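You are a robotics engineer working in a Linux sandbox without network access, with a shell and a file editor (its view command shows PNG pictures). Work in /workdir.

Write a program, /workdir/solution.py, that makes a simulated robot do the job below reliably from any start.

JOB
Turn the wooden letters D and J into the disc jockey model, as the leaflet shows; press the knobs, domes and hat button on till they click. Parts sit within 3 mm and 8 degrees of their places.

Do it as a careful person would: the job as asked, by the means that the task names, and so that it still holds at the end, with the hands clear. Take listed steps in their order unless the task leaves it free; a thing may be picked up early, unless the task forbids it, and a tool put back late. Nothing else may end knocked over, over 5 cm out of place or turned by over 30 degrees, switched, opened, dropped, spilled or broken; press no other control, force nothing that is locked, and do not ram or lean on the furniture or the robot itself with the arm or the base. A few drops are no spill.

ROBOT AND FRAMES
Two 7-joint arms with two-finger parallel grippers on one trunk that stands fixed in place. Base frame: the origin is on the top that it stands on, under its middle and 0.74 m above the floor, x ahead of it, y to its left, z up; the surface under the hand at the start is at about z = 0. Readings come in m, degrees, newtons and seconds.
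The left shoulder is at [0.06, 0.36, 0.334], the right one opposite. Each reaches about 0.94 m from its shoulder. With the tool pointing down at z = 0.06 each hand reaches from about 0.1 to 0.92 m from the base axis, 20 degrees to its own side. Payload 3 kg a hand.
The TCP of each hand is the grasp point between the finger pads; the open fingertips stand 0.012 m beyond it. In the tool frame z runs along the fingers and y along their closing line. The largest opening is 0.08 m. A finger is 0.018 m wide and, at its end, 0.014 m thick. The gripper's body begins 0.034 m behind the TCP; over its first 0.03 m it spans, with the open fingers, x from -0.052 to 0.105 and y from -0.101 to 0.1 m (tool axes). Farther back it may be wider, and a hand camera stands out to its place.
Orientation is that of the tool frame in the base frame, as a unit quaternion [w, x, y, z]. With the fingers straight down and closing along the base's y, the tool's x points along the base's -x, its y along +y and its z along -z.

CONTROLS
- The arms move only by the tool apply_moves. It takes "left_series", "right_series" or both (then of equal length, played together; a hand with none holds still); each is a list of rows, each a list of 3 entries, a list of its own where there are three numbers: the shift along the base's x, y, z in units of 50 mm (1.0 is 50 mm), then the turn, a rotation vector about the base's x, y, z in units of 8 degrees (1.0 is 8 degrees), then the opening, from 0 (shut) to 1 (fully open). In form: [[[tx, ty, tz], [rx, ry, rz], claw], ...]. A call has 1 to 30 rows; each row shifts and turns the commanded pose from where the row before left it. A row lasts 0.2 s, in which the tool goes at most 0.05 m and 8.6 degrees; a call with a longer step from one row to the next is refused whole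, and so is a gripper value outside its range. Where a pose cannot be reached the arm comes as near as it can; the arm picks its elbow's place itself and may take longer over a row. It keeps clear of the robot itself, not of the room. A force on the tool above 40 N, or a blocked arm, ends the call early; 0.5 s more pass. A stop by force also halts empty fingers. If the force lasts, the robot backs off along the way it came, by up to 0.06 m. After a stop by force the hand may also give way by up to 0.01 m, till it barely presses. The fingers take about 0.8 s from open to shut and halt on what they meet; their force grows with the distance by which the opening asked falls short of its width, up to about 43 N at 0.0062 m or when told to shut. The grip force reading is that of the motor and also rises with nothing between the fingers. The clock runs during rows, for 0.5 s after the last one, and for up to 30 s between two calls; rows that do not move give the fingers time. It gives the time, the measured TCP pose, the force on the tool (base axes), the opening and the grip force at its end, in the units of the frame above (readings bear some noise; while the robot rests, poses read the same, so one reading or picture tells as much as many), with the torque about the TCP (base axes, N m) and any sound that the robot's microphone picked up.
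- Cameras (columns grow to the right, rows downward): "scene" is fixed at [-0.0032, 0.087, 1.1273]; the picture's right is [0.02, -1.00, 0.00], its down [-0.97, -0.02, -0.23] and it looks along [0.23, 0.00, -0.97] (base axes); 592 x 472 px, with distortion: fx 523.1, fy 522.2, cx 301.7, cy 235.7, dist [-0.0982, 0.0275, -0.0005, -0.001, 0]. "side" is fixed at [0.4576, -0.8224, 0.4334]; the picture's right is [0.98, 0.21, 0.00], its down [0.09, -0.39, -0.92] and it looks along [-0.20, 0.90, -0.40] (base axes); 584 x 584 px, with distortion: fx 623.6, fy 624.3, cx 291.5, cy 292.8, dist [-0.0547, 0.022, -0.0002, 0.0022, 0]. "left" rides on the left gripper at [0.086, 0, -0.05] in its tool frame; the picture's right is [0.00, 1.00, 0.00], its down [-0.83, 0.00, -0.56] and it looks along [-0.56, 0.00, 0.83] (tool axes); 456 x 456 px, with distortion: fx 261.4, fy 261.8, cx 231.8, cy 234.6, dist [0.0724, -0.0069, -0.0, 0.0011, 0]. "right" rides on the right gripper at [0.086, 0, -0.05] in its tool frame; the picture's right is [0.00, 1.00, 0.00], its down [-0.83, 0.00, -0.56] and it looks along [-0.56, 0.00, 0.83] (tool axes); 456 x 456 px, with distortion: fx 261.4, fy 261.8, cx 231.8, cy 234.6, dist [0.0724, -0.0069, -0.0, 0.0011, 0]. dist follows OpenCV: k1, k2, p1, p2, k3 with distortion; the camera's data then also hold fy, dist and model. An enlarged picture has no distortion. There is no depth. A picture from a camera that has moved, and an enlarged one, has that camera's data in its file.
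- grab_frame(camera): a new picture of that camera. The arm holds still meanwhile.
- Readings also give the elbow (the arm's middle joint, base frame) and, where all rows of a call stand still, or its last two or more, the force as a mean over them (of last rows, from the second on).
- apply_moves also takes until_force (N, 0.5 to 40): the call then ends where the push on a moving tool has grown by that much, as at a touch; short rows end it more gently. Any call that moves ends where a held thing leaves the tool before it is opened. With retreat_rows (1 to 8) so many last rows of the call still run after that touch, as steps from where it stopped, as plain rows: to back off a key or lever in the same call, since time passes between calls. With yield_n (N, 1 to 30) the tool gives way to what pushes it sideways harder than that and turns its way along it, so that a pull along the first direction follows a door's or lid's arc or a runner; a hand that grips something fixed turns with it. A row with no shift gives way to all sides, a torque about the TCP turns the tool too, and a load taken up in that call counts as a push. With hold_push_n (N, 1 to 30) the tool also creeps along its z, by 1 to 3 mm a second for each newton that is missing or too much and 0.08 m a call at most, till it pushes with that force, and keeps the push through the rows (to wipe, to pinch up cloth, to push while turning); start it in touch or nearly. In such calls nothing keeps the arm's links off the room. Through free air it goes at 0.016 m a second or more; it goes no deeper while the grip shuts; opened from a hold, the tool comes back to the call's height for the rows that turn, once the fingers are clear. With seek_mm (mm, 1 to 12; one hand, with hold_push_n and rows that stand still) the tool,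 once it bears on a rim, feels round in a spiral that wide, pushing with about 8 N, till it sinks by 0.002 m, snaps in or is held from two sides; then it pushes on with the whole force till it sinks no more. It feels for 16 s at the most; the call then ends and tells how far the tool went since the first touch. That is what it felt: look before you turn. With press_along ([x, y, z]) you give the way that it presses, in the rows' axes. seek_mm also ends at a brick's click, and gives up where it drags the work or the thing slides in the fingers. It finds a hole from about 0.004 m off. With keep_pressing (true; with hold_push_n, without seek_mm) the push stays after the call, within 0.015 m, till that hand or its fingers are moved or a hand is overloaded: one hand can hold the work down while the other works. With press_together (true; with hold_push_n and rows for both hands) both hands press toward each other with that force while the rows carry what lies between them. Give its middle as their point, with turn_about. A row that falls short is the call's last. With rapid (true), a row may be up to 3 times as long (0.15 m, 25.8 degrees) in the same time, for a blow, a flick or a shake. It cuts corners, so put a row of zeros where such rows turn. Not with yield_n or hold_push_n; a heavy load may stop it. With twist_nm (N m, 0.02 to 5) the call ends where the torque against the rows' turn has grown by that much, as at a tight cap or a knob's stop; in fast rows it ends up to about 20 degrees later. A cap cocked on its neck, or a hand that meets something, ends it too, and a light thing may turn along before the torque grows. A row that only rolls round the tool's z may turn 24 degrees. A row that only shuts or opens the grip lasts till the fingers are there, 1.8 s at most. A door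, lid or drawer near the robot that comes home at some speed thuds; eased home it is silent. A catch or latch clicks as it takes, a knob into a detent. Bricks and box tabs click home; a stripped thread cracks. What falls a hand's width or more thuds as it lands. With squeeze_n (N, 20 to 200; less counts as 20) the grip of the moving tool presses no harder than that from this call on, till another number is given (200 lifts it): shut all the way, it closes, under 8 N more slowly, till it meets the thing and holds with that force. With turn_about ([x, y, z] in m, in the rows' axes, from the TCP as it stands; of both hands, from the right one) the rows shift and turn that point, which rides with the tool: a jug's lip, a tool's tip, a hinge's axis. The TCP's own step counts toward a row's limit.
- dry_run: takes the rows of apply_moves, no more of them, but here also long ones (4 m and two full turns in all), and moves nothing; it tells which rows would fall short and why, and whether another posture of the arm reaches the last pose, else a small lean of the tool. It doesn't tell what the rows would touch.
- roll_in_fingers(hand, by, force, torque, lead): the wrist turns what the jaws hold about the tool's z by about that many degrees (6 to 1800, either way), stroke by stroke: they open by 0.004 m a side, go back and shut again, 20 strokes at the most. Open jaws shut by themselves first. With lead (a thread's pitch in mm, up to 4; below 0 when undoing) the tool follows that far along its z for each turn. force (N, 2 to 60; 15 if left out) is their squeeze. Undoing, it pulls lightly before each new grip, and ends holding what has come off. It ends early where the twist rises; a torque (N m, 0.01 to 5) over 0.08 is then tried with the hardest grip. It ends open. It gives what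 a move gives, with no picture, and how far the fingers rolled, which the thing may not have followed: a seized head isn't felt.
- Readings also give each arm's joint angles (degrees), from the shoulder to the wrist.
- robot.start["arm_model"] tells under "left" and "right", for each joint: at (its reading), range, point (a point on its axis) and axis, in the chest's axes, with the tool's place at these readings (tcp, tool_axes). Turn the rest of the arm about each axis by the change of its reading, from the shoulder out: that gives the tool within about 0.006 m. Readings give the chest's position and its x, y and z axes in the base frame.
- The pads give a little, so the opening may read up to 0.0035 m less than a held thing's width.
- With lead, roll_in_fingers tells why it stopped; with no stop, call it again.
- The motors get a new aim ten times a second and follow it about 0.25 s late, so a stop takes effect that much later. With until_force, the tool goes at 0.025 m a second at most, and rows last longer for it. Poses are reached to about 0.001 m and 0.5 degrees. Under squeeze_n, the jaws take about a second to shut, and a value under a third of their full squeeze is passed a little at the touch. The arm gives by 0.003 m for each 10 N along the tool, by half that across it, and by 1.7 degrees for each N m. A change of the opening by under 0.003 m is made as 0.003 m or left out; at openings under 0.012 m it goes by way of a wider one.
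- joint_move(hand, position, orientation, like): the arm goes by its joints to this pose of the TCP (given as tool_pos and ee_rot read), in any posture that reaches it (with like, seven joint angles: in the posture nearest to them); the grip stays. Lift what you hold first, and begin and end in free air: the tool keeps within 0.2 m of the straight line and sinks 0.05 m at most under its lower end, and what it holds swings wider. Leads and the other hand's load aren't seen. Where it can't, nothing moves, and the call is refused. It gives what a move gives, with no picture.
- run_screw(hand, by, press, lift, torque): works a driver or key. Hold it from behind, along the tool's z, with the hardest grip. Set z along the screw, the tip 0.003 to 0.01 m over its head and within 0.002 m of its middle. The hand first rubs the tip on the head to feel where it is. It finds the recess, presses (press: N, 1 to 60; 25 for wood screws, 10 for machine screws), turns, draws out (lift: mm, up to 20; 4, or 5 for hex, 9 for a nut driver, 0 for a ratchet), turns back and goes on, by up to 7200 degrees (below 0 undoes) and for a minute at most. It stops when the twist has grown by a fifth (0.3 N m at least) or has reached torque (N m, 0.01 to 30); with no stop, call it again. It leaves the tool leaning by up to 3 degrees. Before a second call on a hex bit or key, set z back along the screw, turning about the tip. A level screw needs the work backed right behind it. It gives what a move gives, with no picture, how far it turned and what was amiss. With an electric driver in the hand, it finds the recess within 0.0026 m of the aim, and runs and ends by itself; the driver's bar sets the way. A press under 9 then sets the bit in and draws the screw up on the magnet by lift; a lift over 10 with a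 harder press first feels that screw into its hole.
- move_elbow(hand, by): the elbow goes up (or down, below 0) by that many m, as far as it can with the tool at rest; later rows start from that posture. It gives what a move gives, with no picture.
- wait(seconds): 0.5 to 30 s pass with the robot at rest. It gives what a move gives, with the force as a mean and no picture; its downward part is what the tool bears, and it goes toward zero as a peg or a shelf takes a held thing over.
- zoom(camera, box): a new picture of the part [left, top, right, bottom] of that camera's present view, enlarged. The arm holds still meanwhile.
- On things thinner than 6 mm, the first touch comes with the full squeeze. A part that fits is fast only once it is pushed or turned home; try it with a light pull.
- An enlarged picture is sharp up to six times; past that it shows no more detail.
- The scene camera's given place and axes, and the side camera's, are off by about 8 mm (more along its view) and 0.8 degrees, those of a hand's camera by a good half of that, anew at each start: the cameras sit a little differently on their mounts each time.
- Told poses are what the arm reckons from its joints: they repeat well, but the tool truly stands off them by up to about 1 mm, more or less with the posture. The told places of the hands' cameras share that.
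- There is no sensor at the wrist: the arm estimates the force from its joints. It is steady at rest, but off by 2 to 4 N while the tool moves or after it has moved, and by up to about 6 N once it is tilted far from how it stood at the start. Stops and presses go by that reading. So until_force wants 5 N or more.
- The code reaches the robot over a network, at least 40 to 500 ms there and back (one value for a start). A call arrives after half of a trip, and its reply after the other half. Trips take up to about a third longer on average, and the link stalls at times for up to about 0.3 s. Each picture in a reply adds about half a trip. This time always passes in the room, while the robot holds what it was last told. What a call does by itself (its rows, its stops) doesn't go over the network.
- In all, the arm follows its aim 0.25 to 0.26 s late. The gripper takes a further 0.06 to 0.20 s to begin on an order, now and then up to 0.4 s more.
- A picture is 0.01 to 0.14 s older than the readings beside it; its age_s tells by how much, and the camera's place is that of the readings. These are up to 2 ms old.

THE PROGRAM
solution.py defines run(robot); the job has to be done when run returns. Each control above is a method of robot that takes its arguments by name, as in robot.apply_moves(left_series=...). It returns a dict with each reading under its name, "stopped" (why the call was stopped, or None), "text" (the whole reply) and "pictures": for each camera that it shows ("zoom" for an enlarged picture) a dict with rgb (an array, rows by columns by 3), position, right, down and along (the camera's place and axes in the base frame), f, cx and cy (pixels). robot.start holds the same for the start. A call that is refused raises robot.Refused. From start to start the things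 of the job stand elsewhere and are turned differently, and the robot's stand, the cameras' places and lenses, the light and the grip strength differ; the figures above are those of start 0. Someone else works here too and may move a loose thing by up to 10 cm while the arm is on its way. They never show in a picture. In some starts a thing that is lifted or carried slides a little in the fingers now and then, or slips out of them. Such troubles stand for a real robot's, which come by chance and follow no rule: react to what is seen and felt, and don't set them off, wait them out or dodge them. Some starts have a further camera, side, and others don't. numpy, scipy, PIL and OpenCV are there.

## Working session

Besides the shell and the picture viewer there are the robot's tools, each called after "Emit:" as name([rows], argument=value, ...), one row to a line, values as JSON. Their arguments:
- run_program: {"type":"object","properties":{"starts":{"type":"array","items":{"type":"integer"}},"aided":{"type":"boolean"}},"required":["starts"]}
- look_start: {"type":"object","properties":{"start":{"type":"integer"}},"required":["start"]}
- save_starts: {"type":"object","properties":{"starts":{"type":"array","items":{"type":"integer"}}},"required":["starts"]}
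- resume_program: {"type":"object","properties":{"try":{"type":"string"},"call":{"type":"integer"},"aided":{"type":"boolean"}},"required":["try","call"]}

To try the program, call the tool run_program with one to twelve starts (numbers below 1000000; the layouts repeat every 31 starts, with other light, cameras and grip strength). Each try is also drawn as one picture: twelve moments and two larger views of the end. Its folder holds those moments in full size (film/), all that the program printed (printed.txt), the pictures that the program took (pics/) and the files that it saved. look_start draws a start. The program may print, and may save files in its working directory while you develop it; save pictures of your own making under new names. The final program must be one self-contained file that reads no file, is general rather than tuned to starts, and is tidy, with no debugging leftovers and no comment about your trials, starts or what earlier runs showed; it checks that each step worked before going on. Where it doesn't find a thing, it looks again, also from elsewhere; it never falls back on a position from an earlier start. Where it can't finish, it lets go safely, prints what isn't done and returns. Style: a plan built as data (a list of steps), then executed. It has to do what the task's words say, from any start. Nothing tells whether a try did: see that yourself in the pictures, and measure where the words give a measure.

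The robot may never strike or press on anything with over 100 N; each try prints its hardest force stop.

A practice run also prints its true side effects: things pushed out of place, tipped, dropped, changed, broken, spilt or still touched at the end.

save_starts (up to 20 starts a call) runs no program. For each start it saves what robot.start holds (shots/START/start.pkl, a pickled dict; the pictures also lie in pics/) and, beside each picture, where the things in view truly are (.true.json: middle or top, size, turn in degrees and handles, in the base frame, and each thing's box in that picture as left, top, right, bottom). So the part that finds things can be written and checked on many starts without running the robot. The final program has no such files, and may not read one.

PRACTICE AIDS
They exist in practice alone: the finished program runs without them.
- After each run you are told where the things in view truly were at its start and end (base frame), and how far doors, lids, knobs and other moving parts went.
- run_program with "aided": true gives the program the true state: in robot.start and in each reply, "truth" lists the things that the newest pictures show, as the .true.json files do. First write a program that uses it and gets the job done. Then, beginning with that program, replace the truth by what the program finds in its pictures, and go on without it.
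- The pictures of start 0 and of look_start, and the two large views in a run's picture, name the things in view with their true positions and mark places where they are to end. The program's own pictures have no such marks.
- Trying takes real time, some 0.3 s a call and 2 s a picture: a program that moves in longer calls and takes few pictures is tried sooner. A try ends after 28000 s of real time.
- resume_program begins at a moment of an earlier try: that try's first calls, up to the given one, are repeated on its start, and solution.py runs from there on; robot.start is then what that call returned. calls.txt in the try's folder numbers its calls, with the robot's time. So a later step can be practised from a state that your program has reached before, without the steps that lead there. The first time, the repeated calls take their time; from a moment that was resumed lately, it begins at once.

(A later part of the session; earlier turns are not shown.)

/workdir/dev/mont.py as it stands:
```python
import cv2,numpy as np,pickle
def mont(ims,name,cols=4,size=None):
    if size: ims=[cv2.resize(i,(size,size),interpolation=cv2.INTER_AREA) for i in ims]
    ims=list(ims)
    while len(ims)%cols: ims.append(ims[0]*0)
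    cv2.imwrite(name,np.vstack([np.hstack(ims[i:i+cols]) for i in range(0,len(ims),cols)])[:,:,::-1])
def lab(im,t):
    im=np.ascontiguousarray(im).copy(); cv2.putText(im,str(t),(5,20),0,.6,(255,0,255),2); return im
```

```bash
cd /workdir && cat src/78_moves.py src/75_plan.py
```

```text
# ----------------------------------------------------------------------------
# Planning the moves of a part
# ----------------------------------------------------------------------------

EASY = 1.3        # a move that costs less is taken without looking for a better one
STOP_COST = 2.0   # of putting a part down and taking it again
HASTY = 0.6       # a search with so much haste takes about the first way that it finds
TIP_COST = 0.7    # of letting it drop the last bit into its rest
YAWS = frame(turn(2, np.arange(12) * 30 * DEG))
HOVER = 0.007
LONGEST_PUSH = 0.038  # a part that is pushed further without a new look slips off the fingertip


@dataclass
class Target:
    """Poses at one place, any of which will do for a part, each with the cost of what remains from there."""
    poses: np.ndarray
    costs: np.ndarray
    final: bool = False


@dataclass
class Move:
    cost: float = np.inf
    hand: Hand = None
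    part: Body = None
    lanes: list = None  # where it is taken and where it is left
    target: Target = None


def cheapest(moves):
    return min(moves, key=lambda move: move.cost, default=Move())


def takings_of(cell, part, least_gap=LEAST_GAP, shift=0 * X):
    """The sites of those hands that can take a part as it lies, or after a shift; the better placed first."""
    poses = shifted(cell.settled(part), shift) @ part.kind.symmetries
    sites = (Site(hand, part, poses, grasps_of(part.kind), False, least_gap) for hand in cell.hands_for(part.centre))
    return [site for site in sites if best_lanes([site], haste=HASTY)[1]]


def leaving(taking, target):
    """The site at which a part, taken at another, is left at a target."""
    return Site(taking.hand, taking.part, target.poses, taking.grasps, True, LEAST_GAP, taking.barred + target.costs)


def plan_move(takings, target, limit=np.inf):
    """The best way to bring a part to a target in one grasp, if it costs less than a limit."""
    best = Move()
    for taking in takings:
        if best.cost > target.costs.min() + EASY:
            cost, lanes = best_lanes([taking, leaving(taking, target)], min(best.cost, limit))
            best = cheapest([best, Move(cost, taking.hand, taking.part, lanes, target)])
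    return best


def resting_poses(spot, rest):
    return shifted(YAWS @ rest, spot + 0.3 * MM * UP)


def stopover(cell, part, spot, rest, target):
    """A rest on a spot as a target, in those turns from which one more grasp leads to the next target; or None."""
    costs = np.full(len(YAWS), np.inf)
    for hand in cell.hands_for(spot):
        taking = Site(hand, part, resting_poses(spot, rest), grasps_of(part.kind), False)
        sites = [taking, leaving(taking, target)]
        while (found := best_lanes(sites, costs.min() + 1.5, 300, HASTY))[1]:
            index = taking.parts.index(found[1][0].part)
            costs[index], taking.costs[:, index] = min(costs[index], found[0]), np.inf
    usable, releases = np.isfinite(costs), [rest, *part.kind.tipped(rest)]
    if usable.any():
        return Target(np.concatenate([resting_poses(spot, release)[usable] for release in releases]),
                      np.concatenate([costs[usable] + STOP_COST + TIP_COST * (release is not rest) for release in releases]))


def plan_way(cell, takings, goal, direct=True):
    """The first move of the cheapest way to a goal, with up to two stops on the table."""
    part, best, targets = takings[0].part, plan_move(takings, goal) if direct else Move(), [goal]
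    rests = [rest for rest in part.kind.rests if rest[2, 2] > -0.5]
    for count in (1, 2):
        stops = []
        for target, spot, rest in itertools.product(targets, cell.free_spots(part), rests):
            if best.cost > count * (STOP_COST + 2 * EASY):
                if stop := stopover(cell, part, spot, rest, target):
                    stops.append(stop)
                    best = cheapest([best, plan_move(takings, stop, best.cost)])
        targets = sorted(stops, key=lambda stop: stop.costs.min())[:1]
    return best


def final_target(cell, step):
    poses = step.body(cell.model[0]).pose @ step.kind.symmetries
    return Target(poses, np.zeros(len(poses)), final=True)


def choose_move(cell, step, parts, least_gap):
    """The move that brings a step on, with any of some parts."""
    goal, options = final_target(cell, step), [takings for part in parts if (takings := takings_of(cell, part, least_gap))]
    move = cheapest(plan_move(takings, goal, EASY + STOP_COST * (1 + cell.stops[step])) for takings in options)
    return move if move.lanes else cheapest(plan_way(cell, takings, goal) for takings in options)


def last_step_for(part):
    return next(step for step in PLAN[::-1] if step.kind is part.kind)


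def plan_aside(cell, part):
    """A move that puts a part on a free spot until its turn comes."""
    takings = takings_of(cell, part)
    return plan_way(cell, takings, final_target(cell, last_step_for(part)), direct=False) if takings else Move()


def gets_hemmed_in(cell, part):
    """Whether a part would be out of reach behind the model by the time that it is needed."""
    earlier = PLAN[:PLAN.index(last_step_for(part))]
    if norm(part.centre - cell.model[0].centre) > 0.25 or len(earlier) < 2:
        return False
    with cell.supposing(cell.model[:1] + [step.body(cell.model[0]) for step in earlier],
                        [other for other in cell.loose if last_step_for(other) not in earlier]):
        return not takings_of(cell, part)


def blockers(cell, step, parts):
    """The other loose parts that bar the best move for a step."""
    with cell.supposing(cell.model, parts):
        lanes = choose_move(cell, step, parts, LEAST_GAP).lanes or []
    places = [(place, lane.width + SLACK) for lane in lanes for way in lane.ways
              for start, end in zip([lane.pose, *way], way) for place in (start, *stations(start, end, 0.018))]
    return [other for other in cell.loose if other not in parts
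            and any(np.isinf(tightness(hand_distances(other.cloud, *place), LEAST_GAP)) for place in places)]


def lane_to(hand, target):
    """The lane along which a hand can leave its load at a target, or None."""
    grasp = Grasps.single(inverse(hand.load.pose), hand.load_width)
    for least_gap in (LEAST_GAP, -1 * MM):
        lanes = best_lanes([Site(hand, hand.load, target.poses, grasp, True, least_gap, target.costs)])[1]
        if lanes:
            return lanes[0]


def lane_aside(hand):
    """A lane that leaves the load on a free spot: on a face if that can be, else as it hangs from the fingers."""
    hanging = hand.load.moved(frame(TOOL_DOWN))
    lowest = min(hanging.cloud[:, 2].min(), -FINGER_BOXES[0, 1, 2] - 2 * MM)
    rests = [] if hand.load_in_doubt else [rest for rest in hand.load.kind.rests if rest[2, 2] > -0.5]
    for rest in rests + [shifted(hanging.pose, -lowest * UP)]:
        for spot in hand.cell.free_spots(hand.load, 4):
            if lane := lane_to(hand, Target(resting_poses(spot, rest), np.zeros(len(YAWS)))):
                return lane
    raise NoWay('there is no room to put the part down')


def touches(part, point):
    """Ways to hold the shut fingertips just over a point on a part, as grasps without a width."""
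    tips, found = FINGER_BOXES[0, 1] * np.array([(1, 1, 1), (1, -1, 1), (-1, 1, 1), (-1, -1, 1)]), []
    for group, angles in enumerate(itertools.product(range(0, 360, 15), range(-45, 46, 15), (-12, 0, 12))):
        yaw, lean, roll = np.array(angles) * DEG
        rot = turn(2, yaw) @ TOOL_DOWN @ turn(1, lean) @ turn(0, roll)
        pose = frame(rot, point - rot @ tips[tips @ rot[2] < (tips @ rot[2]).min() + 0.1 * MM].mean(0))
        if min(hand_distances(part.cloud, pose, 0)) > -3 * MM:
            found.append((inverse(part.pose) @ shifted(pose, HOVER * UP), 0.0, 1.5 * abs(lean) + 5 * abs(roll), group))
    return Grasps(*map(np.array, zip(*found)))


def plan_press(cell, part):
    """A way to press on the top of a round part."""
    grasps, best = touches(part, carry(part.pose, part.shape.high[2] * Z)), Move()
    for hand in cell.hands_for(part.centre):
        cost, lanes = best_lanes([Site(hand, part, part.pose[None], grasps, False)], best.cost - 0.3)
        best = cheapest([best, Move(cost, hand, part, lanes)])
    if not best.lanes:
        raise NoWay('there is no way to press on the part')
    return best


def free_slides(cell, part):
    """Distinct shifts by which a part can slide without running into anything; to the roomiest place first."""
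    points, slides = part.cloud[spread_out(part.cloud, 80)], []
    others = cell.near(part.centre, without=[part])
    cloth = cKDTree(np.vstack([cell.cloth, UP]))
    tall = np.vstack([cell.cloth] + [body.cloud for body in others])
    tall = cKDTree(np.vstack([tall[tall[:, 2] > 0.03], UP])[:, :2])

    def off_feet(shifts):
        return np.min([norm((part.centre + shifts - hand.chain.shoulder)[:, :2]) for hand in cell.hands], 0) - 0.15

    for direction in turn(2, np.arange(24) * 15 * DEG) @ X:
        shifts = np.outer(np.arange(0, 0.121, 0.005), direction)
        swept = points + shifts[:, None]
        gaps = np.array([cloth.query(swept)[0].min(1)]
                        + [body.shape.depth(carry(inverse(body.pose), swept)).min(1) for body in others])
        free = np.all(gaps > np.minimum(gaps[:, :1], 2 * MM) - 1 * MM, 0) & cell.on_table(part.centre + shifts, 0.05)
        free &= off_feet(shifts) > min(off_feet(shifts)[0], 0.06) - 2 * MM
        slides += list(shifts[np.logical_and.accumulate(free)][4::3])
    slides = np.reshape(slides, (-1, 3))
    merits = np.minimum(tall.query((part.centre + slides)[:, :2])[0], off_feet(slides)).clip(max=0.12) - 0.3 * norm(slides)
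    merits += cell.rng.normal(0, 0.05 * cell.whim, len(slides))
    while np.isfinite(merits).any():
        best = slides[merits.argmax()]
        merits[norm(slides - best) < 0.35 * norm(best)] = -np.inf
        yield best


def last_passage(points, boxes, way):
    """How far points have to go along a way until the last has left some boxes, and which point that is."""
    times = (boxes[:, :, None] - points) / np.where(np.abs(way) < 1e-6, 1e-6, way)
    entries, exits = times.min(1).max(-1), times.max(1).min(-1)
    exits = np.where(entries < exits, exits, -np.inf).max(0)
    return exits.max(), exits.argmax()


def pushes(part, slide):
    """Ways to hold a fingertip low behind a part, the hand shut or wide open, as grasps. Square on and central is cheap."""
    way, points, found = unit(slide), part.cloud[spread_out(part.cloud, 200)], []
    middle = np.r_[carry(part.pose, part.kind.middle)[:2], points[:, 2].min()]
    pair, finger = FINGER_BOXES.copy(), FINGER_BOXES + MAX_OPENING / 2 * Y
    pair[:, 0, 1] = -pair[:, 1, 1]
    pushers = [(0, pair, 0)] + [(MAX_OPENING, np.sort(finger * [1, side, 1], 1), side * roll * DEG)
                                for side in (1, -1) for roll in (0, 15)]
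    ways = itertools.product(np.arange(24) * 15 * DEG, np.arange(-45, 46, 15) * DEG, pushers)
    for group, (yaw, lean, (opening, boxes, roll)) in enumerate(ways):
        rot = turn(2, np.arctan2(way[1], way[0]) + yaw) @ TOOL_DOWN @ turn(1, lean) @ turn(0, roll)
        tip = box_corners(boxes[:1]) @ rot.T
        tip = tip[tip[:, 2] < tip[:, 2].min() + 0.1 * MM].mean(0)
        for aside, height in itertools.product((0, 0.01, -0.01), (2.5 * MM, 8.5 * MM)):
            place = middle + aside * np.cross(UP, way) + height * UP - tip
            (clear, _), (firm, contact) = (last_passage((points - place) @ rot, boxes + [[-margin], [margin]], way @ rot)
                                           for margin in (3 * MM, -2 * MM))
            if firm > max(clear - 0.4 * norm(slide), -1):
                cost = (abs(np.sin(2 * yaw)) + 60 * abs(aside) + 50 * height + 0.5 * bool(opening) + 20 * (clear - firm)
                        + 2 * abs(roll) + 60 * max(0, points[contact, 2] - middle[2] - 0.02))
                found.append((inverse(part.pose) @ frame(rot, place - clear * way), opening - SLACK, cost, group))
    return Grasps(*map(np.array, zip(*found)))


def plan_slide(cell, part, slide):
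    """The best way to push a part by a given shift."""
    lying = Body(part.kind, cell.settled(part))
    grasps, best = pushes(lying, slide), Move()
    for hand in cell.hands_for(part.centre):
        cost, lanes = best_lanes([Site(hand, part, lying.pose[None], grasps, False, slide=slide)], best.cost - 0.5, 800, 0.2)
        best = cheapest([best, Move(cost, hand, part, lanes)])
    return best


def plan_nudge(cell, part):
    """A push over the first stretch of a way to where a part can be taken; failing that, of any free way."""
    def slides():
        others = []
        for slide in itertools.islice(free_slides(cell, part), 24):
            if takings_of(cell, part, shift=slide):
                yield slide
            else:
                others.append(slide)
        yield from others

    tried = []
    for slide in slides():
        if all(angle_between(slide, other) > 5 * DEG for other in tried):
            tried.append(slide)
            if (move := plan_slide(cell, part, unit(slide) * min(norm(slide) + 3 * MM, LONGEST_PUSH))).lanes:
                return move
    return Move()


def plan_rescue(cell, step):
    """A move that brings out a part of a later step which the growing model would hem in, if there is one."""
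    for part in cell.loose:
        if part.kind is not step.kind and part not in cell.vetted and cell.rescues < 6:
            cell.vetted.append(part)
            if gets_hemmed_in(cell, part):
                cell.rescues += 1
                move = plan_aside(cell, part)
                move = move if move.lanes else plan_nudge(cell, part)
                if move.lanes:
                    return move


def plan_fetch(cell, step, parts):
    """The move for one of some parts; failing that, one that makes room for it, or one that passes by a hair."""
    move = choose_move(cell, step, parts, LEAST_GAP)
    if not move.lanes and cell.attempts[step] % 4 < 3:
        move = cheapest(plan_aside(cell, other) for other in blockers(cell, step, parts))
        move = move if move.lanes else cheapest(plan_nudge(cell, part) for part in parts)
    move = move if move.lanes else choose_move(cell, step, parts, -1.5 * MM)
    if not move.lanes:
        cell.attempts[step] += 4  #D
        raise Setback('there is no way to take the part')
    return move


# ----------------------------------------------------------------------------
# The plan, in the leaflet's order
# ----------------------------------------------------------------------------

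@dataclass(eq=False)
class Step:
    name: str
    kind: Kind
    seat: tuple          # where its socket's mouth comes to lie, in mm in the stage's frame
    depth: float         # how far the peg reaches into it, in mm
    after: tuple = ()    # the steps that it stands on
    clicks: bool = False

    def body(self, stage):
        return Body(self.kind, stage.pose @ frame(pos=np.array(self.seat) * MM), self)


PLAN = [
    Step('left desk leg', LEG, (-43, -42, 18), 11),
    Step('right desk leg', LEG, (43, -42, 18), 11),
    Step('desk top', DESK, (0, -42, 58), 21, ('left desk leg', 'right desk leg')),
    Step('left record', RECORD, (-43, -42, 68), 11, ('desk top',)),
    Step('right record', RECORD, (43, -42, 68), 11, ('desk top',)),
    Step('mixer', MIXER, (0, -42, 68), 7, ('desk top',)),
    Step('rear knob', KNOB, (0, -29, 82), 7, ('mixer',), clicks=True),
    Step('front knob', KNOB, (0, -55, 82), 7, ('mixer',), clicks=True),
    Step('trousers', TROUSERS, (0, 24, 18), 10.2),
    Step('shirt', SHIRT, (0, 24, 64), 10, ('trousers',)),
    Step('reaching arm', REACHING_ARM, (-27, 24, 88), 10, ('shirt',)),
    Step('raised arm', RAISED_ARM, (27, 24, 88), 10, ('shirt',)),
    Step('J head', HEAD, (0, 24, 103), 9, ('shirt',)),
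    Step('D hat', HAT, (0, 24, 157), 7, ('J head',)),
    Step('headphones', HEADPHONES, (0, 24, 191.6), 15.4, ('D hat',)),
    Step('hat button', BUTTON, (0, 24, 200.3), 7, ('headphones',), clicks=True),
    Step('left speaker', SPEAKER, (-96, 30, 18), 10.2),
    Step('right speaker', SPEAKER, (96, 30, 18), 10.2),
    Step('left dome', DOME, (-96, 30, 80), 8, ('left speaker',), clicks=True),
    Step('right dome', DOME, (96, 30, 80), 8, ('right speaker',), clicks=True),
]
```

```bash
cd /workdir && cat src/65_reach.py src/55_room.py
```

```text
# ----------------------------------------------------------------------------
# Choosing grasps, and the lanes along which a hand comes and goes
# ----------------------------------------------------------------------------

SLACK = 0.008     # the fingers open so much wider than the part
STANDOFF = 0.04   # the empty hand comes and goes so far along its fingers
LEAST_GAP = 0.0008
HAND_UNDERSIDE = np.array([[(x, y, z) for x, y, z in (
    (0.108, 0.01 * s, -0.047), (0.016, 0.1 * s, -0.0335), (-0.016, 0.1 * s, -0.0335), (0.029, 0.1 * s, -0.055),
    (-0.029, 0.1 * s, -0.055), (-0.05, 0.015 * s, -0.044))] for s in np.linspace(-1, 1, 21)])
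PAD_OFFSETS = np.array([*itertools.product((0, -4, 4), [0], (2, 5, 7, 8.7)), *itertools.product((-6, 6), [0], (7.5, 9))])


@dataclass(eq=False)
class Grasps:
    """Tool poses in a part's frame, with the width that each holds, its cost, and which of them are turned alike."""
    poses: np.ndarray
    widths: np.ndarray
    costs: np.ndarray
    groups: np.ndarray

    @staticmethod
    def single(pose, width):
        return Grasps(pose[None], np.array([width]), np.zeros(1), np.zeros(1, int))


@lru_cache
def grasps_of(kind):
    """Grasps all round each pinch of a kind in which the pads meet nothing else. Deep, central and near the socket is cheap."""
    found, cloud = [], kind.shape.cloud.astype(np.float32)
    ways = itertools.product(enumerate(kind.pinches), np.arange(24) * 15 * DEG, (0, np.pi))
    for group, ((rank, (axis, width, places)), angle, flip) in enumerate(ways):
        across = unit(np.cross(axis, Z if abs(axis[2]) < 0.99 else X))
        rot = np.c_[across, axis, np.cross(across, axis)] @ turn(1, angle) @ turn(2, flip)
        for place, offset in itertools.product(np.array(places), PAD_OFFSETS):
            pose = frame(rot, (place - rot @ offset) * MM)
            fingers, hand = hand_distances(cloud, pose, width * MM + SLACK)
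            if fingers > 1.5 * MM and hand > 2 * MM and hand_distances(cloud, pose, width * MM)[0] > -0.9 * MM:
                cost = 0.04 * rank + 0.012 * offset[0] ** 2 + 0.004 * offset[2] ** 2 + 0.012 * norm(place[:2])
                found.append((pose, width * MM, cost, group))
    return Grasps(*map(np.array, zip(*found)))


def backed(pose, distance=STANDOFF):
    return pose @ frame(pos=-distance * Z)


def stations(start, end, step):
    """Poses along a straight way, at most a step apart, without its start."""
    count = int(gap(start, end)[0] / step) + 1
    return frame(start[:3, :3], np.linspace(start[:3, 3], end[:3, 3], count + 1)[1:])


def tightness(gaps, least):
    """The cost of gaps at the fingers and at the hand's body; infinite if they are too narrow."""
    if gaps[0] < least or gaps[1] < least + 2 * MM:
        return np.inf
    return 150 * max(0, 3 * MM - gaps[0]) + 80 * max(0, 9 * MM - gaps[1])


def follow_ways(chain, space, q, ways, least=0.01):
    """Where postures end up along each of several ways from one pose, and the cost of close calls and wild swings."""
    ends, room, berth, swing = [], np.full(len(q), np.inf), np.full(len(q), np.inf), np.zeros(len(q))
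    for way in ways:
        here = q
        for pose in way:
            before, distance = here, gap(chain.tool(here), pose)[0]
            here, fine = chain.follow(here, pose)
            outer, own = space.arm_gaps(chain, here)
            room = np.minimum.reduce([room, outer, own - 0.008, np.where(fine, 0.25 * chain.margin(here), 0)])
            berth = np.minimum(berth, own)
            swing = np.maximum(swing, travel_of(before, here) / np.maximum(distance, 0.02))
        ends.append(here)
    costs = 30 * np.maximum(0.025 - room, 0) + 20 * np.maximum(0.055 - berth, 0) + 0.2 * np.maximum(swing - 5, 0)
    return ends, np.where(room > least, costs, np.inf)


def lane_postures(chain, space, pose, ways):
    """The postures at the far end of the first way from which the arm gets along all, with their costs, the best first."""
    q, valid = chain.solve(pose[None], 24)
    q = q[valid]
    q = q[np.minimum(*space.arm_gaps(chain, q)) > 0.006] if len(q) else q
    if not len(q):
        return q, np.zeros(0)
    ends, costs = follow_ways(chain, space, q, [[pose, *way] for way in ways])
    costs += chain.awkwardness(q)
    order = np.argsort(costs)[:np.isfinite(costs).sum()]
    return ends[0][order], costs[order]


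def least_awkwardness(chain, poses):
    solutions = (chain.solve(chunk, 12) for chunk in np.array_split(poses, len(poses) // 400 + 1))
    return np.concatenate([np.where(valid, chain.awkwardness(q), np.inf).min(1) for q, valid in solutions])


@dataclass
class Lane:
    """How a hand gets to a part and away."""
    part: Body
    grasp: np.ndarray      # the tool's pose in the part's frame
    width: float
    ways: list             # tool poses from the part out to the entry, and out to the exit
    space: Space           # what stands close by
    slide: np.ndarray      # by which the part is pushed over the table, if at all
    postures: np.ndarray = None  # in which the arm may enter, the best first

    @property
    def pose(self):
        return self.part.pose @ self.grasp

    def allows(self, pose):
        """Whether the lane still serves for a pose a little off the one that it was made for."""
        distance, angle = gap(pose, self.pose)
        planned, actual = (self.space.hand_gaps(p, self.width + SLACK) for p in (self.pose, pose))
        return distance < 8 * MM and angle < 8 * DEG and np.all(actual > np.minimum(planned - 2 * MM, 0))


class Site:
    """The ways in which one hand can get at a part in any of several poses at one place, to take it or to leave it.

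    A table holds the costs by grasp and pose; its entries rise as they are checked, first for the hand, then for the arm.
    With a slide, the hand pushes the part so far over the table before it lifts.
    """

    def __init__(self, hand, part, part_poses, grasps, placing, least_gap=LEAST_GAP, given_costs=0, slide=0 * X):
        cell = hand.cell
        self.hand, self.part, self.grasps, self.placing, self.least_gap = hand, part, grasps, placing, least_gap
        self.slide = slide
        self.parts = [Body(part.kind, pose) for pose in part_poses]
        self.space = cell.space(hand, hand.other.rest_posture(self.parts[0].centre), more=self.parts[:1], without=[part])
        self.around = cell.near(self.parts[0].centre, 0.19 + norm(slide), without=[part])
        cloth = cell.cloth[cKDTree(self.parts[0].cloud).query(cell.cloth, distance_upper_bound=0.04)[0] > 0.03]
        self.close = Space(self.around, cloth, self.space.corner, None)
        leans = np.arccos(np.clip(-grasps.poses[:, :3, 2] @ part_poses[:, 2, :3].T, -1, 1))
        costs = given_costs + 0.4 * (leans / (45 * DEG)) ** 2
        rows, columns = np.nonzero(np.isfinite(costs) & (leans < 100 * DEG))
        poses = part_poses[columns] @ grasps.poses[rows]
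        hopeful = self.in_the_open(poses, grasps.widths[rows] + SLACK)
        entries, poses = (rows[hopeful], columns[hopeful]), poses[hopeful]
        _, first, family = np.unique(grasps.groups[entries[0]] * len(part_poses) + entries[1],
                                     return_index=True, return_inverse=True)
        self.awkwardness = np.full(costs.shape, np.inf)
        self.awkwardness[entries] = least_awkwardness(hand.chain, poses[first])[family]
        self.costs = costs + self.awkwardness
        self.costs[entries] += cell.rng.normal(0, cell.whim, len(first))[family]
        for pose in hand.shunned:
            distance, angle = gap(poses, pose)
            self.costs[entries] += 2 * np.exp(-(distance / 0.03) ** 2 - (angle / (20 * DEG)) ** 2)
        self.checks_left, self.misgivings, self.lanes = np.full(costs.shape, 2), np.zeros(costs.shape), {}

    @property
    def barred(self):
        """A column that is infinite for the grasps that are of no use here, and zero for the others."""
        return np.where(np.isfinite(self.costs).any(1, keepdims=True), 0, np.inf)

    def in_the_open(self, poses, openings):
        """A quick sieve: the indices of the poses in which the fingers are above their floor and the hand above all else."""
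        origin, tops, kept = self.parts[0].centre - 0.3, np.zeros((150, 150)), np.arange(len(poses))

        def cells(points):
            return tuple(np.moveaxis(np.clip((points - origin)[..., :2] / 0.004, 0, 149).astype(int), -1, 0))

        np.maximum.at(tops, cells(self.close.points), self.close.points[:, 2])
        for corner, side in itertools.product(box_corners(FINGER_BOXES[:1])[1::2], (1, -1)):
            tips = carry(poses[kept], corner * [1, side, 1]) + poses[kept, :3, 1] * side * openings[kept, None] / 2
            kept = kept[tips[:, 2] - self.hand.cell.floor_under(tips) > self.least_gap]
        for corners in HAND_UNDERSIDE:
            points = carry(poses[kept], corners)
            kept = kept[np.all(points[..., 2] > tops[cells(points)] + self.least_gap + 2 * MM, -1)]
        return kept

    def refine(self, entry):
        rise = self.check_arm(entry) if entry in self.lanes else self.check_hand(entry)
        self.costs[entry] += rise
        self.checks_left[entry] -= 1

    def check_hand(self, entry):
        part, grasp, width = self.parts[entry[1]], self.grasps.poses[entry[0]], self.grasps.widths[entry[0]]
        pose, load = part.pose @ grasp, Body(part.kind, inverse(grasp))
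        end, opening = shifted(pose, self.slide), width + SLACK
        loaded = opening if self.slide.any() else width

        def passage(start, end, opening, step=0.018, by_part=True):
            for station in stations(start, end, step):
                gaps = self.close.hand_gaps(station, opening)
                if by_part:
                    gaps = np.minimum(gaps, np.add(hand_distances(part.cloud, station, opening), 0.5 * MM))
                yield tightness(gaps, self.least_gap)

        def costs():
            yield from passage(pose, pose, opening)
            yield from passage(pose, end, loaded, 0.01, by_part=False)
            yield from passage(pose, standoff, opening)
            riders = np.vstack([finger_balls(loaded), load_balls(load)])
            tops.append(self.close.clear_above(shifted(end, STANDOFF * UP), riders))
            yield from passage(end, tops[0], loaded, by_part=False)
            tops.append(self.space.clear_above(standoff, finger_balls(opening)))
            yield from passage(standoff, tops[1], opening)

        standoff, tops, worst = backed(pose), [], 0
        for cost in costs():
            worst = max(worst, cost)
            if np.isinf(worst):
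                return worst
        sweep = stations(pose, end, 0.06) if self.slide.any() else []
        ways = [[*sweep, *stations(end, tops[0], 0.06)], [standoff, *stations(standoff, tops[1], 0.06)]]
        self.lanes[entry] = Lane(part, grasp, width, ways if self.placing else ways[::-1], self.close, self.slide)
        return worst + self.blindness(part, pose, width)

    def blindness(self, part, pose, width):
        """A cost for what the camera would miss, from just above: of the part, or of what lies round its seat."""
        hover = shifted(pose, 0.02 * UP)
        eye, screens = carry(hover, CAMERA_MOUNT[:3, 3]), finger_bodies(FINGER, hover, width)
        points = part.cloud[::len(part.shape.cloud) // 12]
        if self.placing:
            seat = part.pose[:3, 3]
            points = np.vstack([seat + 0.005 * UP + turn(2, np.arange(6) * 60 * DEG) @ (r * X) for r in (0.007, 0.018)])
            screens.append(part.moved(frame(pos=0.02 * UP)))
        return 0.8 * np.mean(nearest_depth(self.around + screens, eye, points - eye) < 0.93)

    def check_arm(self, entry):
        lane = self.lanes[entry]
        lane.postures, costs = lane_postures(self.hand.chain, self.space, lane.pose, lane.ways)
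        if not len(costs):
            self.misgivings[self.grasps.groups == self.grasps.groups[entry[0]], entry[1]] += 0.7
        return costs[0] - self.awkwardness[entry] if len(costs) else np.inf


def best_lanes(sites, limit=np.inf, effort=3000, haste=0.1):
    """The cheapest grasp that passes all checks at all sites: its cost and its lane at each.

    Each check that an entry has yet to pass counts against it by a growing haste, so that not all near equals are tried.
    """
    grasp_costs = sites[0].grasps.costs
    rows = np.arange(len(grasp_costs))
    for _ in range(effort):
        rows = rows[grasp_costs[rows] + sum(site.costs[rows].min(1) for site in sites) < limit]
        if not len(rows):
            break
        ranks = [site.costs[rows] + (haste + site.misgivings[rows] / 2) * site.checks_left[rows] for site in sites]
        best = np.argmin(grasp_costs[rows] + sum(rank.min(1) for rank in ranks))
        entries = {site: (rows[best], rank[best].argmin()) for site, rank in zip(sites, ranks)}
        site = max(sites, key=lambda site: site.checks_left[entries[site]])
        if not site.checks_left[entries[site]]:
            return (grasp_costs[rows[best]] + sum(site.costs[entries[site]] for site in sites),
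                    [site.lanes[entries[site]] for site in sites])
        site.refine(entries[site])
        haste += 0.002 * np.isfinite(site.costs[entries[site]])
    return np.inf, None

# ----------------------------------------------------------------------------
# The room
# ----------------------------------------------------------------------------

TABLE = np.array([0.8, 1.4])
TRUNK = Kind(painted('black', lathe([(50, 0), (50, 80)]), block((-100, 75), (-30, 30), (80, 108)),
                     *limb([(0, 0, 100), (-200, 0, 900)], 24)))
FOOT = Kind(painted('white', lathe([(74, 0), (74, 15), (60, 130)]), np.vstack([block((-155, -10), (-98, 98), (0, 18)), slab(90, 130, (0, 18))])))
LEAFLET = Kind(painted('white', block((0, 200), (-210, 210), (0, 4)), prism([(0, 4), (5, 4), (165, 259), (161, 262)], 420),
                       prism([(130, 200), (180, 4), (190, 4), (136, 208)], 330)))
LEAFLET_FROM_CORNER = np.array([-0.211, -0.7, 0])
BOARD = Kind(painted('wood', slab(270, 240, (0, 6))))
PEG_BOARD = Kind(BOARD.pieces + painted('wood', *(slab(width, depth, (6, top)) + (x, y, 0) for x, y, width, depth, top in (
    (92, -42, 16, 16, 72), (92, -42, 8, 8, 80), (92, 79, 8, 14, 16), (-25, 89, 7, 7, 16), (-62, -96, 7, 7, 16)))))
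CLOTH_PEAK, CLOTH_SLOPES = np.array([0.025, -0.02, 0.068]), np.array([0.45, 0.25, 0])
MAP_STEP = 0.003


def heaped(points):
    """Of the points that look like the cloth from above, those that lie under the slopes of its heap."""
    return points[points[:, 2] < CLOTH_PEAK[2] - norm((points - points.mean(0) - CLOTH_PEAK) * CLOTH_SLOPES)]


def warmth(rgb):
    return np.log((rgb[..., 0] + 8) / (rgb[..., 2] + 8))


def find_corner(views, guess=(0.72, 0.75), reach=(0.22, 0.35)):
    """The table's far left corner, from where its warm wood gives way to the pale walls and the leaflet."""
    pairs = []
    for step in (0.012, 0.025):
        pairs += [((-step, y, 0), (step, y, 0)) for y in np.arange(-1.38, 0, 0.03) if abs(y + 0.7) > 0.3]
        pairs += [((x, -step, 0), (x, step, 0)) for x in np.arange(-0.7, 0, 0.03)]
        slope = np.array([0.16, 0, 0.26])
        pairs += [LEAFLET_FROM_CORNER + y * Y + [-step * X, step / 2 * unit(slope)] for y in np.arange(-0.2, 0.21, 0.02)]
        pairs += [LEAFLET_FROM_CORNER + share * slope + np.outer([0.21 + step, 0.21 - step / 2], side * Y)
                  for share in np.arange(0.03, 0.5, 0.05) for side in (1, -1)]
    pairs = np.array(pairs)
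    corners = np.array(list(itertools.product(*(np.arange(a - b, a + b, 0.006) for a, b in zip(guess, reach)), [0])))
    score = np.zeros(len(corners))
    for view in views:
        for chunk in np.array_split(np.arange(len(corners)), len(corners) // 300 + 1):
            pixels, depth = view.project(corners[chunk, None, None] + pairs)
            warm = warmth(view.sample(pixels, 1.5))
            seen = (view.holds(pixels) & (depth > 0.1)).all(-1)
            score[chunk] += (seen * np.clip(warm[..., 0] - warm[..., 1] - 0.03, -0.15, 0.15)).sum(-1)
    return corners[score.argmax()]


def warmth_slopes(views, origin, size):
    """How the wood's warmth changes along x and y on a level map, averaged over the views."""
    to_world = np.array([[0, MAP_STEP, origin[0]], [MAP_STEP, 0, origin[1]], [0, 0, origin[2]], [0, 0, 1]])
    total, count = np.zeros((2, size, size), np.float32), np.full((size, size), 0.3, np.float32)
    for view in views:
        warm, wood = (cv2.warpPerspective(np.float32(layer), view.matrix @ to_world, (size, size),
                                          flags=cv2.INTER_LINEAR | cv2.WARP_INVERSE_MAP)
                      for layer in (cv2.GaussianBlur(warmth(view.rgb), (0, 0), 1.5), view.labels == WOOD))
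        seen = cv2.erode(wood, np.ones((4, 4))) > 0.5
        total += np.clip(np.gradient(warm), -0.04, 0.04) * seen
        count += seen
    return cv2.GaussianBlur(np.dstack(total / count), (0, 0), 0.8)


def find_slab(views, kind, middle, reach, yaws, others, apart):
    """The best place near a middle, and so far apart from other bodies, for a wooden slab darker than the table."""
    half = kind.shape.corners[:8].max(0)
    size = int(2 * (reach + 0.16) / MAP_STEP)
    origin = np.r_[middle[:2] - size * MAP_STEP / 2, half[2]]
    slopes = warmth_slopes(views, origin, size)
    points = origin + MAP_STEP * np.dstack([*np.indices((size, size)), np.zeros((size, size))])
    sides = np.round(half[:2] / MAP_STEP).astype(int)
    free = (norm(points[..., :2] - middle[:2]) < reach) & (np.abs(points[..., 0] - middle[0]) < 0.25)
    for body in others:
        free &= norm((points - body.centre)[..., :2]) > apart
    layers, best = np.float32(np.dstack([slopes, free])), (-1, None)
    for yaw in yaws:
        warp = cv2.getRotationMatrix2D((size / 2, size / 2), -yaw, 1)
        turned, rot, score = cv2.warpAffine(layers, warp, free.shape), turn(2, yaw * DEG), 0
        for axis in (0, 1):
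            rise = ndimage.uniform_filter1d(turned[..., :2] @ np.float32(rot[:2, axis]), 2 * sides[1 - axis], 1 - axis)
            score += sum(np.sqrt(np.maximum(side * np.roll(rise, side * sides[axis], axis), 0)) for side in (1, -1))
        spot = np.unravel_index(np.argmax(score * (turned[..., 2] == 1)), score.shape)
        if score[spot] > best[0]:
            place = middle * [1, 1, 0] + rot[:, :2] @ (np.array(spot) - size / 2) * MAP_STEP
            best = (score[spot], frame(rot, place))
    return Body(kind, best[1])
```

```bash
cd /workdir && awk '/^\[/{t=substr($0,2,index($0,"|")-2)+0; if (t>600 && t<1100) print}' runs/036_start45/log.txt | cut -c1-220 | head -80
```

```text
[ 613|1084| 170|389]    load [-0.04 -0.19 -0.18] mm [ 0.1  0.4 -0.2] deg firm 0.95 slid 0.96 got 0.95 of 235
[ 613|1084| 170|389]    watch [-0.85  0.11 -0.87] mm [-0.1 -0.2  0.9] deg share 0.89 last 0.89 of 263 sd [0.45 0.39 0.42]
[ 617|1088| 170|391]    load [-0.03 -0.15 -0.22] mm [ 0.1  0.6 -0.1] deg firm 0.92 slid 0.92 got 0.92 of 236
[ 617|1088| 170|391]    watch [-0.89  0.09 -0.81] mm [-0.1 -0.2  0.9] deg share 0.90 last 0.93 of 176 sd [0.42 0.25 0.29]
[ 618|1090| 171|393]    load [-0.2  -0.14 -0.13] mm [ 0.1  0.3 -0.1] deg firm 0.93 slid 0.94 got 0.93 of 235
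[ 618|1090| 171|393]    watch [-1.   -0.01 -0.75] mm [-0.1 -0.2  0.8] deg share 0.87 last 0.75 of 71 sd [0.38 0.2  0.24]
[ 621|1096| 171|395]    push 9 True [0.15 0.12 0.12] mm [ 0.  -0.1  0.2] deg [-0.6 -2.  -1.5] []
[ 626|1101| 171|399]    verify trousers [-0.06  0.1   0.24] mm [-0.1  0.   0. ] deg views 1 share 1.00 of 236 colour 0.72 rival 0.00
[ 626|1101| 171|399] == shirt 0
[ 626|1107| 174|399] take SHIRT(265,-144,30.8)y-89 right cost 1.23 w 72 lean 15 15 
[ 636|1114| 174|404]    watch [0.11 0.1  0.22] mm [-0.   0.1  0.1] deg share 0.95 last 0.95 of 382 sd [0.32 0.3  0.39]
[ 639|1116| 174|406]    watch [0.09 0.11 0.34] mm [0.  0.  0.1] deg share 0.94 last 0.94 of 406 sd [0.23 0.22 0.26]
[ 641|1118| 174|408]    watch [0.11 0.12 0.31] mm [-0. -0.  0.] deg share 0.95 last 0.96 of 299 sd [0.18 0.18 0.2 ]
[ 643|1120| 174|409]    miss [0.65 0.41 0.86] mm [-0.   0.   0.2] deg width 71.2 force 34 [-0.7 -1.3 -1. ]
[ 647|1126| 174|412]    load [-2.32 -0.02  5.62] mm [-0.   0.1 -0. ] deg firm 0.43 slid 0.94 got 0.94 of 323
[ 650|1131| 175|415]    load [-0.01 -0.02 -0.01] mm [ 0.  -0.1 -0.1] deg firm 0.94 slid 0.94 got 0.94 of 317
[ 650|1131| 175|415]    watch [ 0.66 -0.04 -0.12] mm [-0.   0.1 -0.1] deg share 0.91 last 0.91 of 489 sd [0.41 0.33 0.59]
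[ 652|1134| 175|417]    load [ 0.   -0.04 -0.  ] mm [ 0. -0. -0.] deg firm 0.94 slid 0.94 got 0.94 of 317
[ 652|1134| 175|417]    watch [ 0.72  0.18 -0.24] mm [-0.   0.2 -0.1] deg share 0.93 last 0.95 of 398 sd [0.29 0.23 0.41]
[ 653|1136| 175|419]    load [ 0.09 -0.03  0.02] mm [0.  0.1 0. ] deg firm 0.94 slid 0.94 got 0.94 of 318
[ 653|1136| 175|419]    watch [ 0.75  0.22 -0.21] mm [-0.1  0.3 -0.1] deg share 0.93 last 0.94 of 317 sd [0.23 0.19 0.33]
[ 656|1142| 175|421]    push 9 True [ 0.48 -0.5   0.79] mm [-0.   0.2  0.2] deg [ 0.  -0.2 -0.6] []
[ 660|1146| 175|425]    verify shirt [ 0.26 -0.31  0.67] mm [-0.1  0.   0.3] deg views 1 share 0.96 of 391 colour 0.82 rival 0.00
[ 660|1146| 175|425] == reaching arm 0
[ 660|1165| 182|425] take REACHIN(252,-224,12.6)y-90 left cost 2.15 w 10 lean 0 0 
[ 682|1180| 183|434]    watch [0.16 0.59 0.17] mm [-0.  -0.1 -0.4] deg share 0.98 last 0.98 of 138 sd [0.34 0.33 0.5 ]
[ 685|1182| 183|436]    watch [0.39 0.54 0.36] mm [ 0.1 -0.2 -0.4] deg share 0.97 last 0.99 of 132 sd [0.24 0.23 0.32]
[ 687|1184| 183|438]    watch [0.51 0.5  0.51] mm [ 0.  -0.2 -0.4] deg share 0.98 last 0.99 of 118 sd [0.19 0.19 0.23]
[ 689|1185| 183|439]    miss [-0.29 -0.16  0.26] mm [ 0.1  0.1 -0. ] deg width 9.2 force 34 [-1.5 -1.3  4.5]
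[ 691|1188| 183|441]    stopped left stopped in row 4 (left hand): the held thing left the tool; the commanded pose is now the measured one [ 0.258 -0.221  0.064] [-0.5 -0.9  1.4] [-1.16  0.61 -0.08 -1.96  0.08  2.56  2.
[ 691|1188| 183|441] TROUBLE reaching arm Setback('a part has slipped out of the left hand') 
[ 691|1188| 183|441] == reaching arm 1
[ 692|1189| 183|442] review [ 0.258 -0.221  0.   ]
[ 709|1212| 186|452]    examine REACHIN(252,-225,13.7)y-92 views 3 share 0.96 colour 0.97 rival 0.37
[ 709|1225| 189|452] take REACHIN(252,-225,13.7)y-92 left cost 1.92 w 10 lean 0 0 
[ 718|1230| 189|454]    refused joint_move it found no way there; nothing moved
[ 728|1237| 189|463]    watch [1.49 0.02 0.39] mm [ 0.2 -0.2  0.3] deg share 0.98 last 0.98 of 136 sd [0.39 0.36 0.63]
[ 731|1239| 189|465]    watch [1.36 0.16 0.47] mm [ 0.3 -0.1  0.3] deg share 0.98 last 0.98 of 134 sd [0.28 0.26 0.4 ]
[ 733|1241| 189|467]    watch [1.14 0.16 0.71] mm [0.3 0.1 0.3] deg share 0.97 last 0.92 of 105 sd [0.22 0.21 0.28]
[ 734|1243| 189|468]    miss [ 0.75 -0.19 -0.65] mm [0.1 0.1 0.3] deg width 9.6 force 34 [-0.2  0.7  4.7]
[ 738|1254| 190|471]    load [-2.3   0.81  3.45] mm [ 8.4  2.5 -8.7] deg firm 0.56 slid 0.64 got 0.72 of 59
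[ 741|1280| 190|473]    dry every row is in reach 1.1578293109299678 [-0.25 -0.3  -0.43 -2.94  0.05  2.72  0.05]
[ 741|1282| 191|474]    load [6.26 0.35 0.14] mm [-4.   3.5  3.2] deg firm 0.42 slid 0.61 got 0.61 of 50
[ 741|1282| 191|474]    watch [-0.07  0.43  0.13] mm [ 0.  0. -0.] deg share 0.23 last 0.23 of 424 sd [0.82 0.76 0.95]
[ 741|1282| 191|474] TROUBLE reaching arm Setback('the model is not where it was') 
[ 741|1282| 191|474] == reaching arm 2
[ 741|1282| 191|474] review [0.343 0.166 0.   ]
[ 748|1311| 192|477]    stopped left stopped (left hand): the held thing left the tool; the commanded pose is now the measured one [0.324 0.139 0.233] [-0.6 -0.7  4.3] [-0.47 -0.59 -0.3  -2.95 -0.21  2.54 -0.43]
[ 748|1311| 192|477] TROUBLE reaching arm Setback('a part has slipped out of the left hand') 
[ 748|1311| 192|477] == reaching arm 3
[ 748|1311| 192|477] review [0.324 0.139 0.   ]
[ 760|1321| 192|483]    model [ 0.3   0.55 -0.07] mm [-0.   0.  -0.9] deg share 0.15 of 5706
[ 773|1333| 196|489]    stage STAGE(333,197,14.5)y142 share 0.18
[ 773|1336| 198|489]    stage STAGE(396,211,14.5)y60 share 0.22
[ 773|1342| 201|489]    stage STAGE(343,129,14.5)y54 share 0.19
[ 773|1352| 203|489]    stage STAGE(402,159,14.5)y22 share 0.23
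[ 773|1352| 204|489]    verify shirt [-0.1   0.95 -0.83] mm [ 1.6  0.6 -0.6] deg views 3 share 0.13 of 1038 colour 0.21 rival 0.00
[ 792|1366| 204|493]    verify shirt [-0.43  0.05  0.13] mm [-0.8  1.6 -0.5] deg views 5 share 0.12 of 1723 colour 0.17 rival 0.00
[ 797|1372| 205|497]    verify shirt [-0.05  0.68 -0.24] mm [ 1.1  1.2 -1.9] deg views 7 share 0.12 of 2410 colour 0.19 rival 0.00
[ 797|1372| 205|497]    verify trousers [ 0.04  0.27 -1.64] mm [ 0.5 -0.3  1.3] deg views 3 share 0.18 of 747 colour 0.19 rival 0.00
[ 804|1380| 206|501]    verify trousers [ 0.11 -0.83 -1.44] mm [-1.6  0.   0.4] deg views 5 share 0.13 of 1262 colour 0.16 rival 0.00
[ 815|1389| 207|505]    verify trousers [ 0.14  0.08 -1.88] mm [ 0.2 -0.1  1. ] deg views 7 share 0.13 of 1849 colour 0.16 rival 0.00
[ 815|1389| 207|505]    verify front knob [ 0.48 -0.46 -0.96] mm [0.4 0.1 0. ] deg views 3 share 0.08 of 201 colour 0.00 rival 0.00
[ 823|1396| 208|509]    verify front knob [ 0.8  -0.42 -0.4 ] mm [-0.2 -0.1  0.1] deg views 5 share 0.07 of 359 colour 0.00 rival 0.00
[ 830|1403| 209|513]    verify front knob [0.37 0.09 0.17] mm [ 0.7 -0.   0. ] deg views 7 share 0.07 of 520 colour 0.00 rival 0.00
[ 830|1403| 209|513]    verify rear knob [ 0.48 -0.64 -0.42] mm [-0.1  0.2 -0. ] deg views 3 share 0.15 of 218 colour 0.00 rival 0.00
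[ 836|1408| 209|517]    verify rear knob [ 0.28 -0.72  0.12] mm [-1.1  0.6  0. ] deg views 5 share 0.15 of 370 colour 0.00 rival 0.00
[ 845|1415| 210|521]    verify rear knob [ 0.36 -0.63  0.47] mm [-0.8  1.1 -0.1] deg views 7 share 0.11 of 532 colour 0.00 rival 0.00
[ 845|1415| 210|521]    verify mixer [ 0.15  0.06 -1.08] mm [-0.6 -0.4  1.4] deg views 3 share 0.16 of 617 colour 0.13 rival 0.00
[ 851|1421| 211|525]    verify mixer [-0.16  0.8  -0.9 ] mm [ 0.4  1.1 -1.3] deg views 5 share 0.14 of 1086 colour 0.12 rival 0.00
[ 858|1427| 212|529]    verify mixer [ 0.02  0.35 -1.16] mm [0.3 0.2 0.4] deg views 7 share 0.12 of 1527 colour 0.14 rival 0.00
[ 858|1427| 212|529]    verify right record [ 0.84 -0.59  0.78] mm [-2.4  1.6  0.1] deg views 3 share 0.23 of 525 colour 0.09 rival 0.00
[ 864|1433| 213|533]    verify right record [ 0.41 -0.64  0.8 ] mm [-3.8  1.3 -0.4] deg views 5 share 0.16 of 907 colour 0.10 rival 0.00
[ 872|1440| 214|537]    verify right record [ 0.48 -0.6   0.61] mm [-3.4  1.5 -0.2] deg views 7 share 0.14 of 1250 colour 0.07 rival 0.00
[ 872|1440| 214|537]    verify left record [ 0.67  0.42 -3.09] mm [ 1.  -3.3 -0. ] deg views 3 share 0.18 of 379 colour 0.01 rival 0.00
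[ 880|1446| 214|541]    verify left record [ 0.45  0.81 -3.69] mm [ 3.3 -2.6 -0. ] deg views 5 share 0.16 of 636 colour 0.01 rival 0.00
[ 888|1453| 215|545]    verify left record [ 0.24  1.17 -3.3 ] mm [ 3.7 -2.  -0.5] deg views 7 share 0.13 of 894 colour 0.01 rival 0.00
[ 888|1453| 216|545]    verify desk top [ 0.44 -0.48 -0.6 ] mm [ 0.2 -2.8  2.6] deg views 3 share 0.22 of 1513 colour 0.20 rival 0.00
[ 894|1459| 216|549]    verify desk top [-0.06 -0.35 -1.36] mm [ 0.8 -0.9  1.3] deg views 5 share 0.21 of 2506 colour 0.19 rival 0.00
[ 907|1470| 217|553]    verify desk top [-0.16 -0.33 -1.27] mm [ 0.6 -0.7  1. ] deg views 7 share 0.20 of 3498 colour 0.18 rival 0.00
```

```bash
cd /workdir && cat dev/ovm.py; cat dev/build.sh; cat dev/res.sh; ls dev tmp | head -120; ls runs/036_start45 | head -30
```

```text
"""python dev/ovm.py run_dir first last [cols] [size] -> tmp/a.png"""
import sys,glob,os;sys.path.insert(0,'/workdir/dev')
from mont import *
d,a,b=sys.argv[1],int(sys.argv[2]),int(sys.argv[3]);cols=int(sys.argv[4]) if len(sys.argv)>4 else 4;size=int(sys.argv[5]) if len(sys.argv)>5 else 380
fs=sorted([f for f in glob.glob(f'/workdir/runs/{d}/ov/*.jpg') if a<=int(os.path.basename(f)[:4])<=b],key=lambda f:int(f.split('_')[-1][:-4]))
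mont([lab(cv2.resize(cv2.imread(f)[...,::-1],(size,size),interpolation=cv2.INTER_AREA),os.path.basename(f)[:-4]) for f in fs],'/workdir/tmp/a.png',min(cols,len(fs)))
#!/bin/bash
# build.sh dev [files] -> development solution.py (with hooks, #F lines dropped); build.sh -> final program (#D lines dropped)
cd /workdir
if [ $# = 0 ]; then cat src/[1-9]*.py | grep -v '#D$' | sed 's/  #F$//' > solution.py
else shift; cat src/[1-9]*.py dev/hooks.py "$@" | grep -v '#F$' > solution.py; fi
python -c "compile(open('/workdir/solution.py').read(),'s','exec')" && wc -l solution.py
cat src/[1-9]*.py | grep -oE '^(def|class) \w+|^[A-Z_]+ =' | sed 's/^def //;s/^class //' | sort | uniq -d | sed 's/^/DUPLICATE /'
#!/bin/bash
# res.sh run_dir checkpoint [files]: prepares a resume and prints the call number
cd /workdir; a=$1; b=$2; shift; shift; dev/build.sh dev "$@"; echo "RESUME=('$a','$b')" >> solution.py; python -c "import pickle;print('call',pickle.load(open('runs/$a/cp_$b.pkl','rb'))['calls'])"
dev:
ba.py
ba2.py
build.sh
cmp.py
e1.py
e10.py
e11.py
e2.py
e3.py
e4.py
e5.py
e6.py
e7.py
e8.py
e9.py
fake.py
fing.py
hooks.py
lg.sh
load.py
models.py
models2.py
mont.py
off.py
offl.py
ovm.py
res.sh
sim.py
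sub.py
top.py
x2.py
xlib.py

tmp:
a.png
b.png
ba1.pkl
ba2.pkl
ba2b.pkl
ba3.pkl
bodies0.pkl
bodies19.pkl
bodies22.pkl
bodies3.pkl
bodies7.pkl
bodies8.pkl
bound.pkl
bound2.pkl
bound3.pkl
c.png
c1.py
cal.py
m0.png
m16.png
m24.png
m8.png
mem.txt
o1
o1.txt
o2
o2.txt
p1.py
p10.py
p11.py
p12.py
p13.py
p2.py
p3.py
p4.py
p5.py
p6.py
p7.py
p8.py
p9.py
pl
q1.py
q10.py
q2.py
q3.py
q4.py
q5.py
q6.py
q7.py
q8.py
q9.py
r1.py
r2.py
r3.py
r4.py
r5.py
r6.py
resume.txt
s1.py
s10.py
s11.py
s12.py
s13.py
s14.py
s15.py
s16.py
s17.py
s18.py
s19.py
s2.py
s20.py
s21.py
s22.py
s23.py
s24.py
s3.py
s4.py
s5.py
s6.py
s7.py
s8.py
s9.py
sim0
src_before_nudge
t1.py
calls.txt
cp_s0.pkl
cp_s1.pkl
cp_s10.pkl
cp_s12.pkl
cp_s16.pkl
cp_s18.pkl
cp_s2.pkl
cp_s3.pkl
cp_s4.pkl
cp_s5.pkl
cp_s6.pkl
cp_s7.pkl
cp_s8.pkl
cp_s9.pkl
cp_stock.pkl
film
film.png
log.txt
moves.pkl
ov
pics
printed.txt
solution.py
start.pkl
```

```bash
cd /workdir && python dev/ovm.py 036_start45 430 480 4 400; ls runs/036_start45/ov | awk -F_ '$1>=425 && $1<=490'; sed -n 436,480p runs/036_start45/calls.txt | cut -c1-200
```

```text
0425_116.jpg
0425_116.pkl
0434_117.jpg
0434_117.pkl
0436_118.jpg
0436_118.pkl
0438_119.jpg
0438_119.pkl
0463_120.jpg
0463_120.pkl
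0465_121.jpg
0465_121.pkl
0467_122.jpg
0467_122.pkl
0471_123.jpg
0471_123.pkl
0474_124.jpg
0474_124.pkl
0474_125.jpg
0474_125.pkl
0489_126.jpg
0489_126.pkl
436 684.8 s zoom
437 687.0 s apply_moves
438 687.1 s zoom
439 688.6 s apply_moves
440 689.5 s apply_moves
441 690.6 s apply_moves
442 692.3 s apply_moves
443 693.9 s joint_move
444 696.4 s joint_move
445 698.5 s joint_move
446 701.9 s joint_move
447 703.6 s joint_move
448 703.7 s zoom
449 707.5 s joint_move
450 707.5 s zoom
451 709.0 s joint_move
452 709.0 s zoom
453 715.0 s apply_moves
454 717.8 s joint_move
455 720.3 s joint_move
456 720.3 s dry_run
457 721.5 s apply_moves
458 722.6 s apply_moves
459 723.8 s apply_moves
460 725.8 s joint_move
461 727.6 s joint_move
462 727.7 s dry_run
463 727.8 s zoom
464 730.8 s apply_moves
465 730.9 s zoom
466 733.1 s apply_moves
467 733.4 s zoom
468 734.5 s apply_moves
469 735.5 s apply_moves
470 737.8 s apply_moves
471 737.9 s zoom
472 741.3 s joint_move
473 741.4 s dry_run
474 741.4 s zoom
475 744.5 s joint_move
476 744.6 s zoom
477 747.5 s joint_move
478 750.2 s joint_move
479 750.2 s zoom
480 753.9 s joint_move
```

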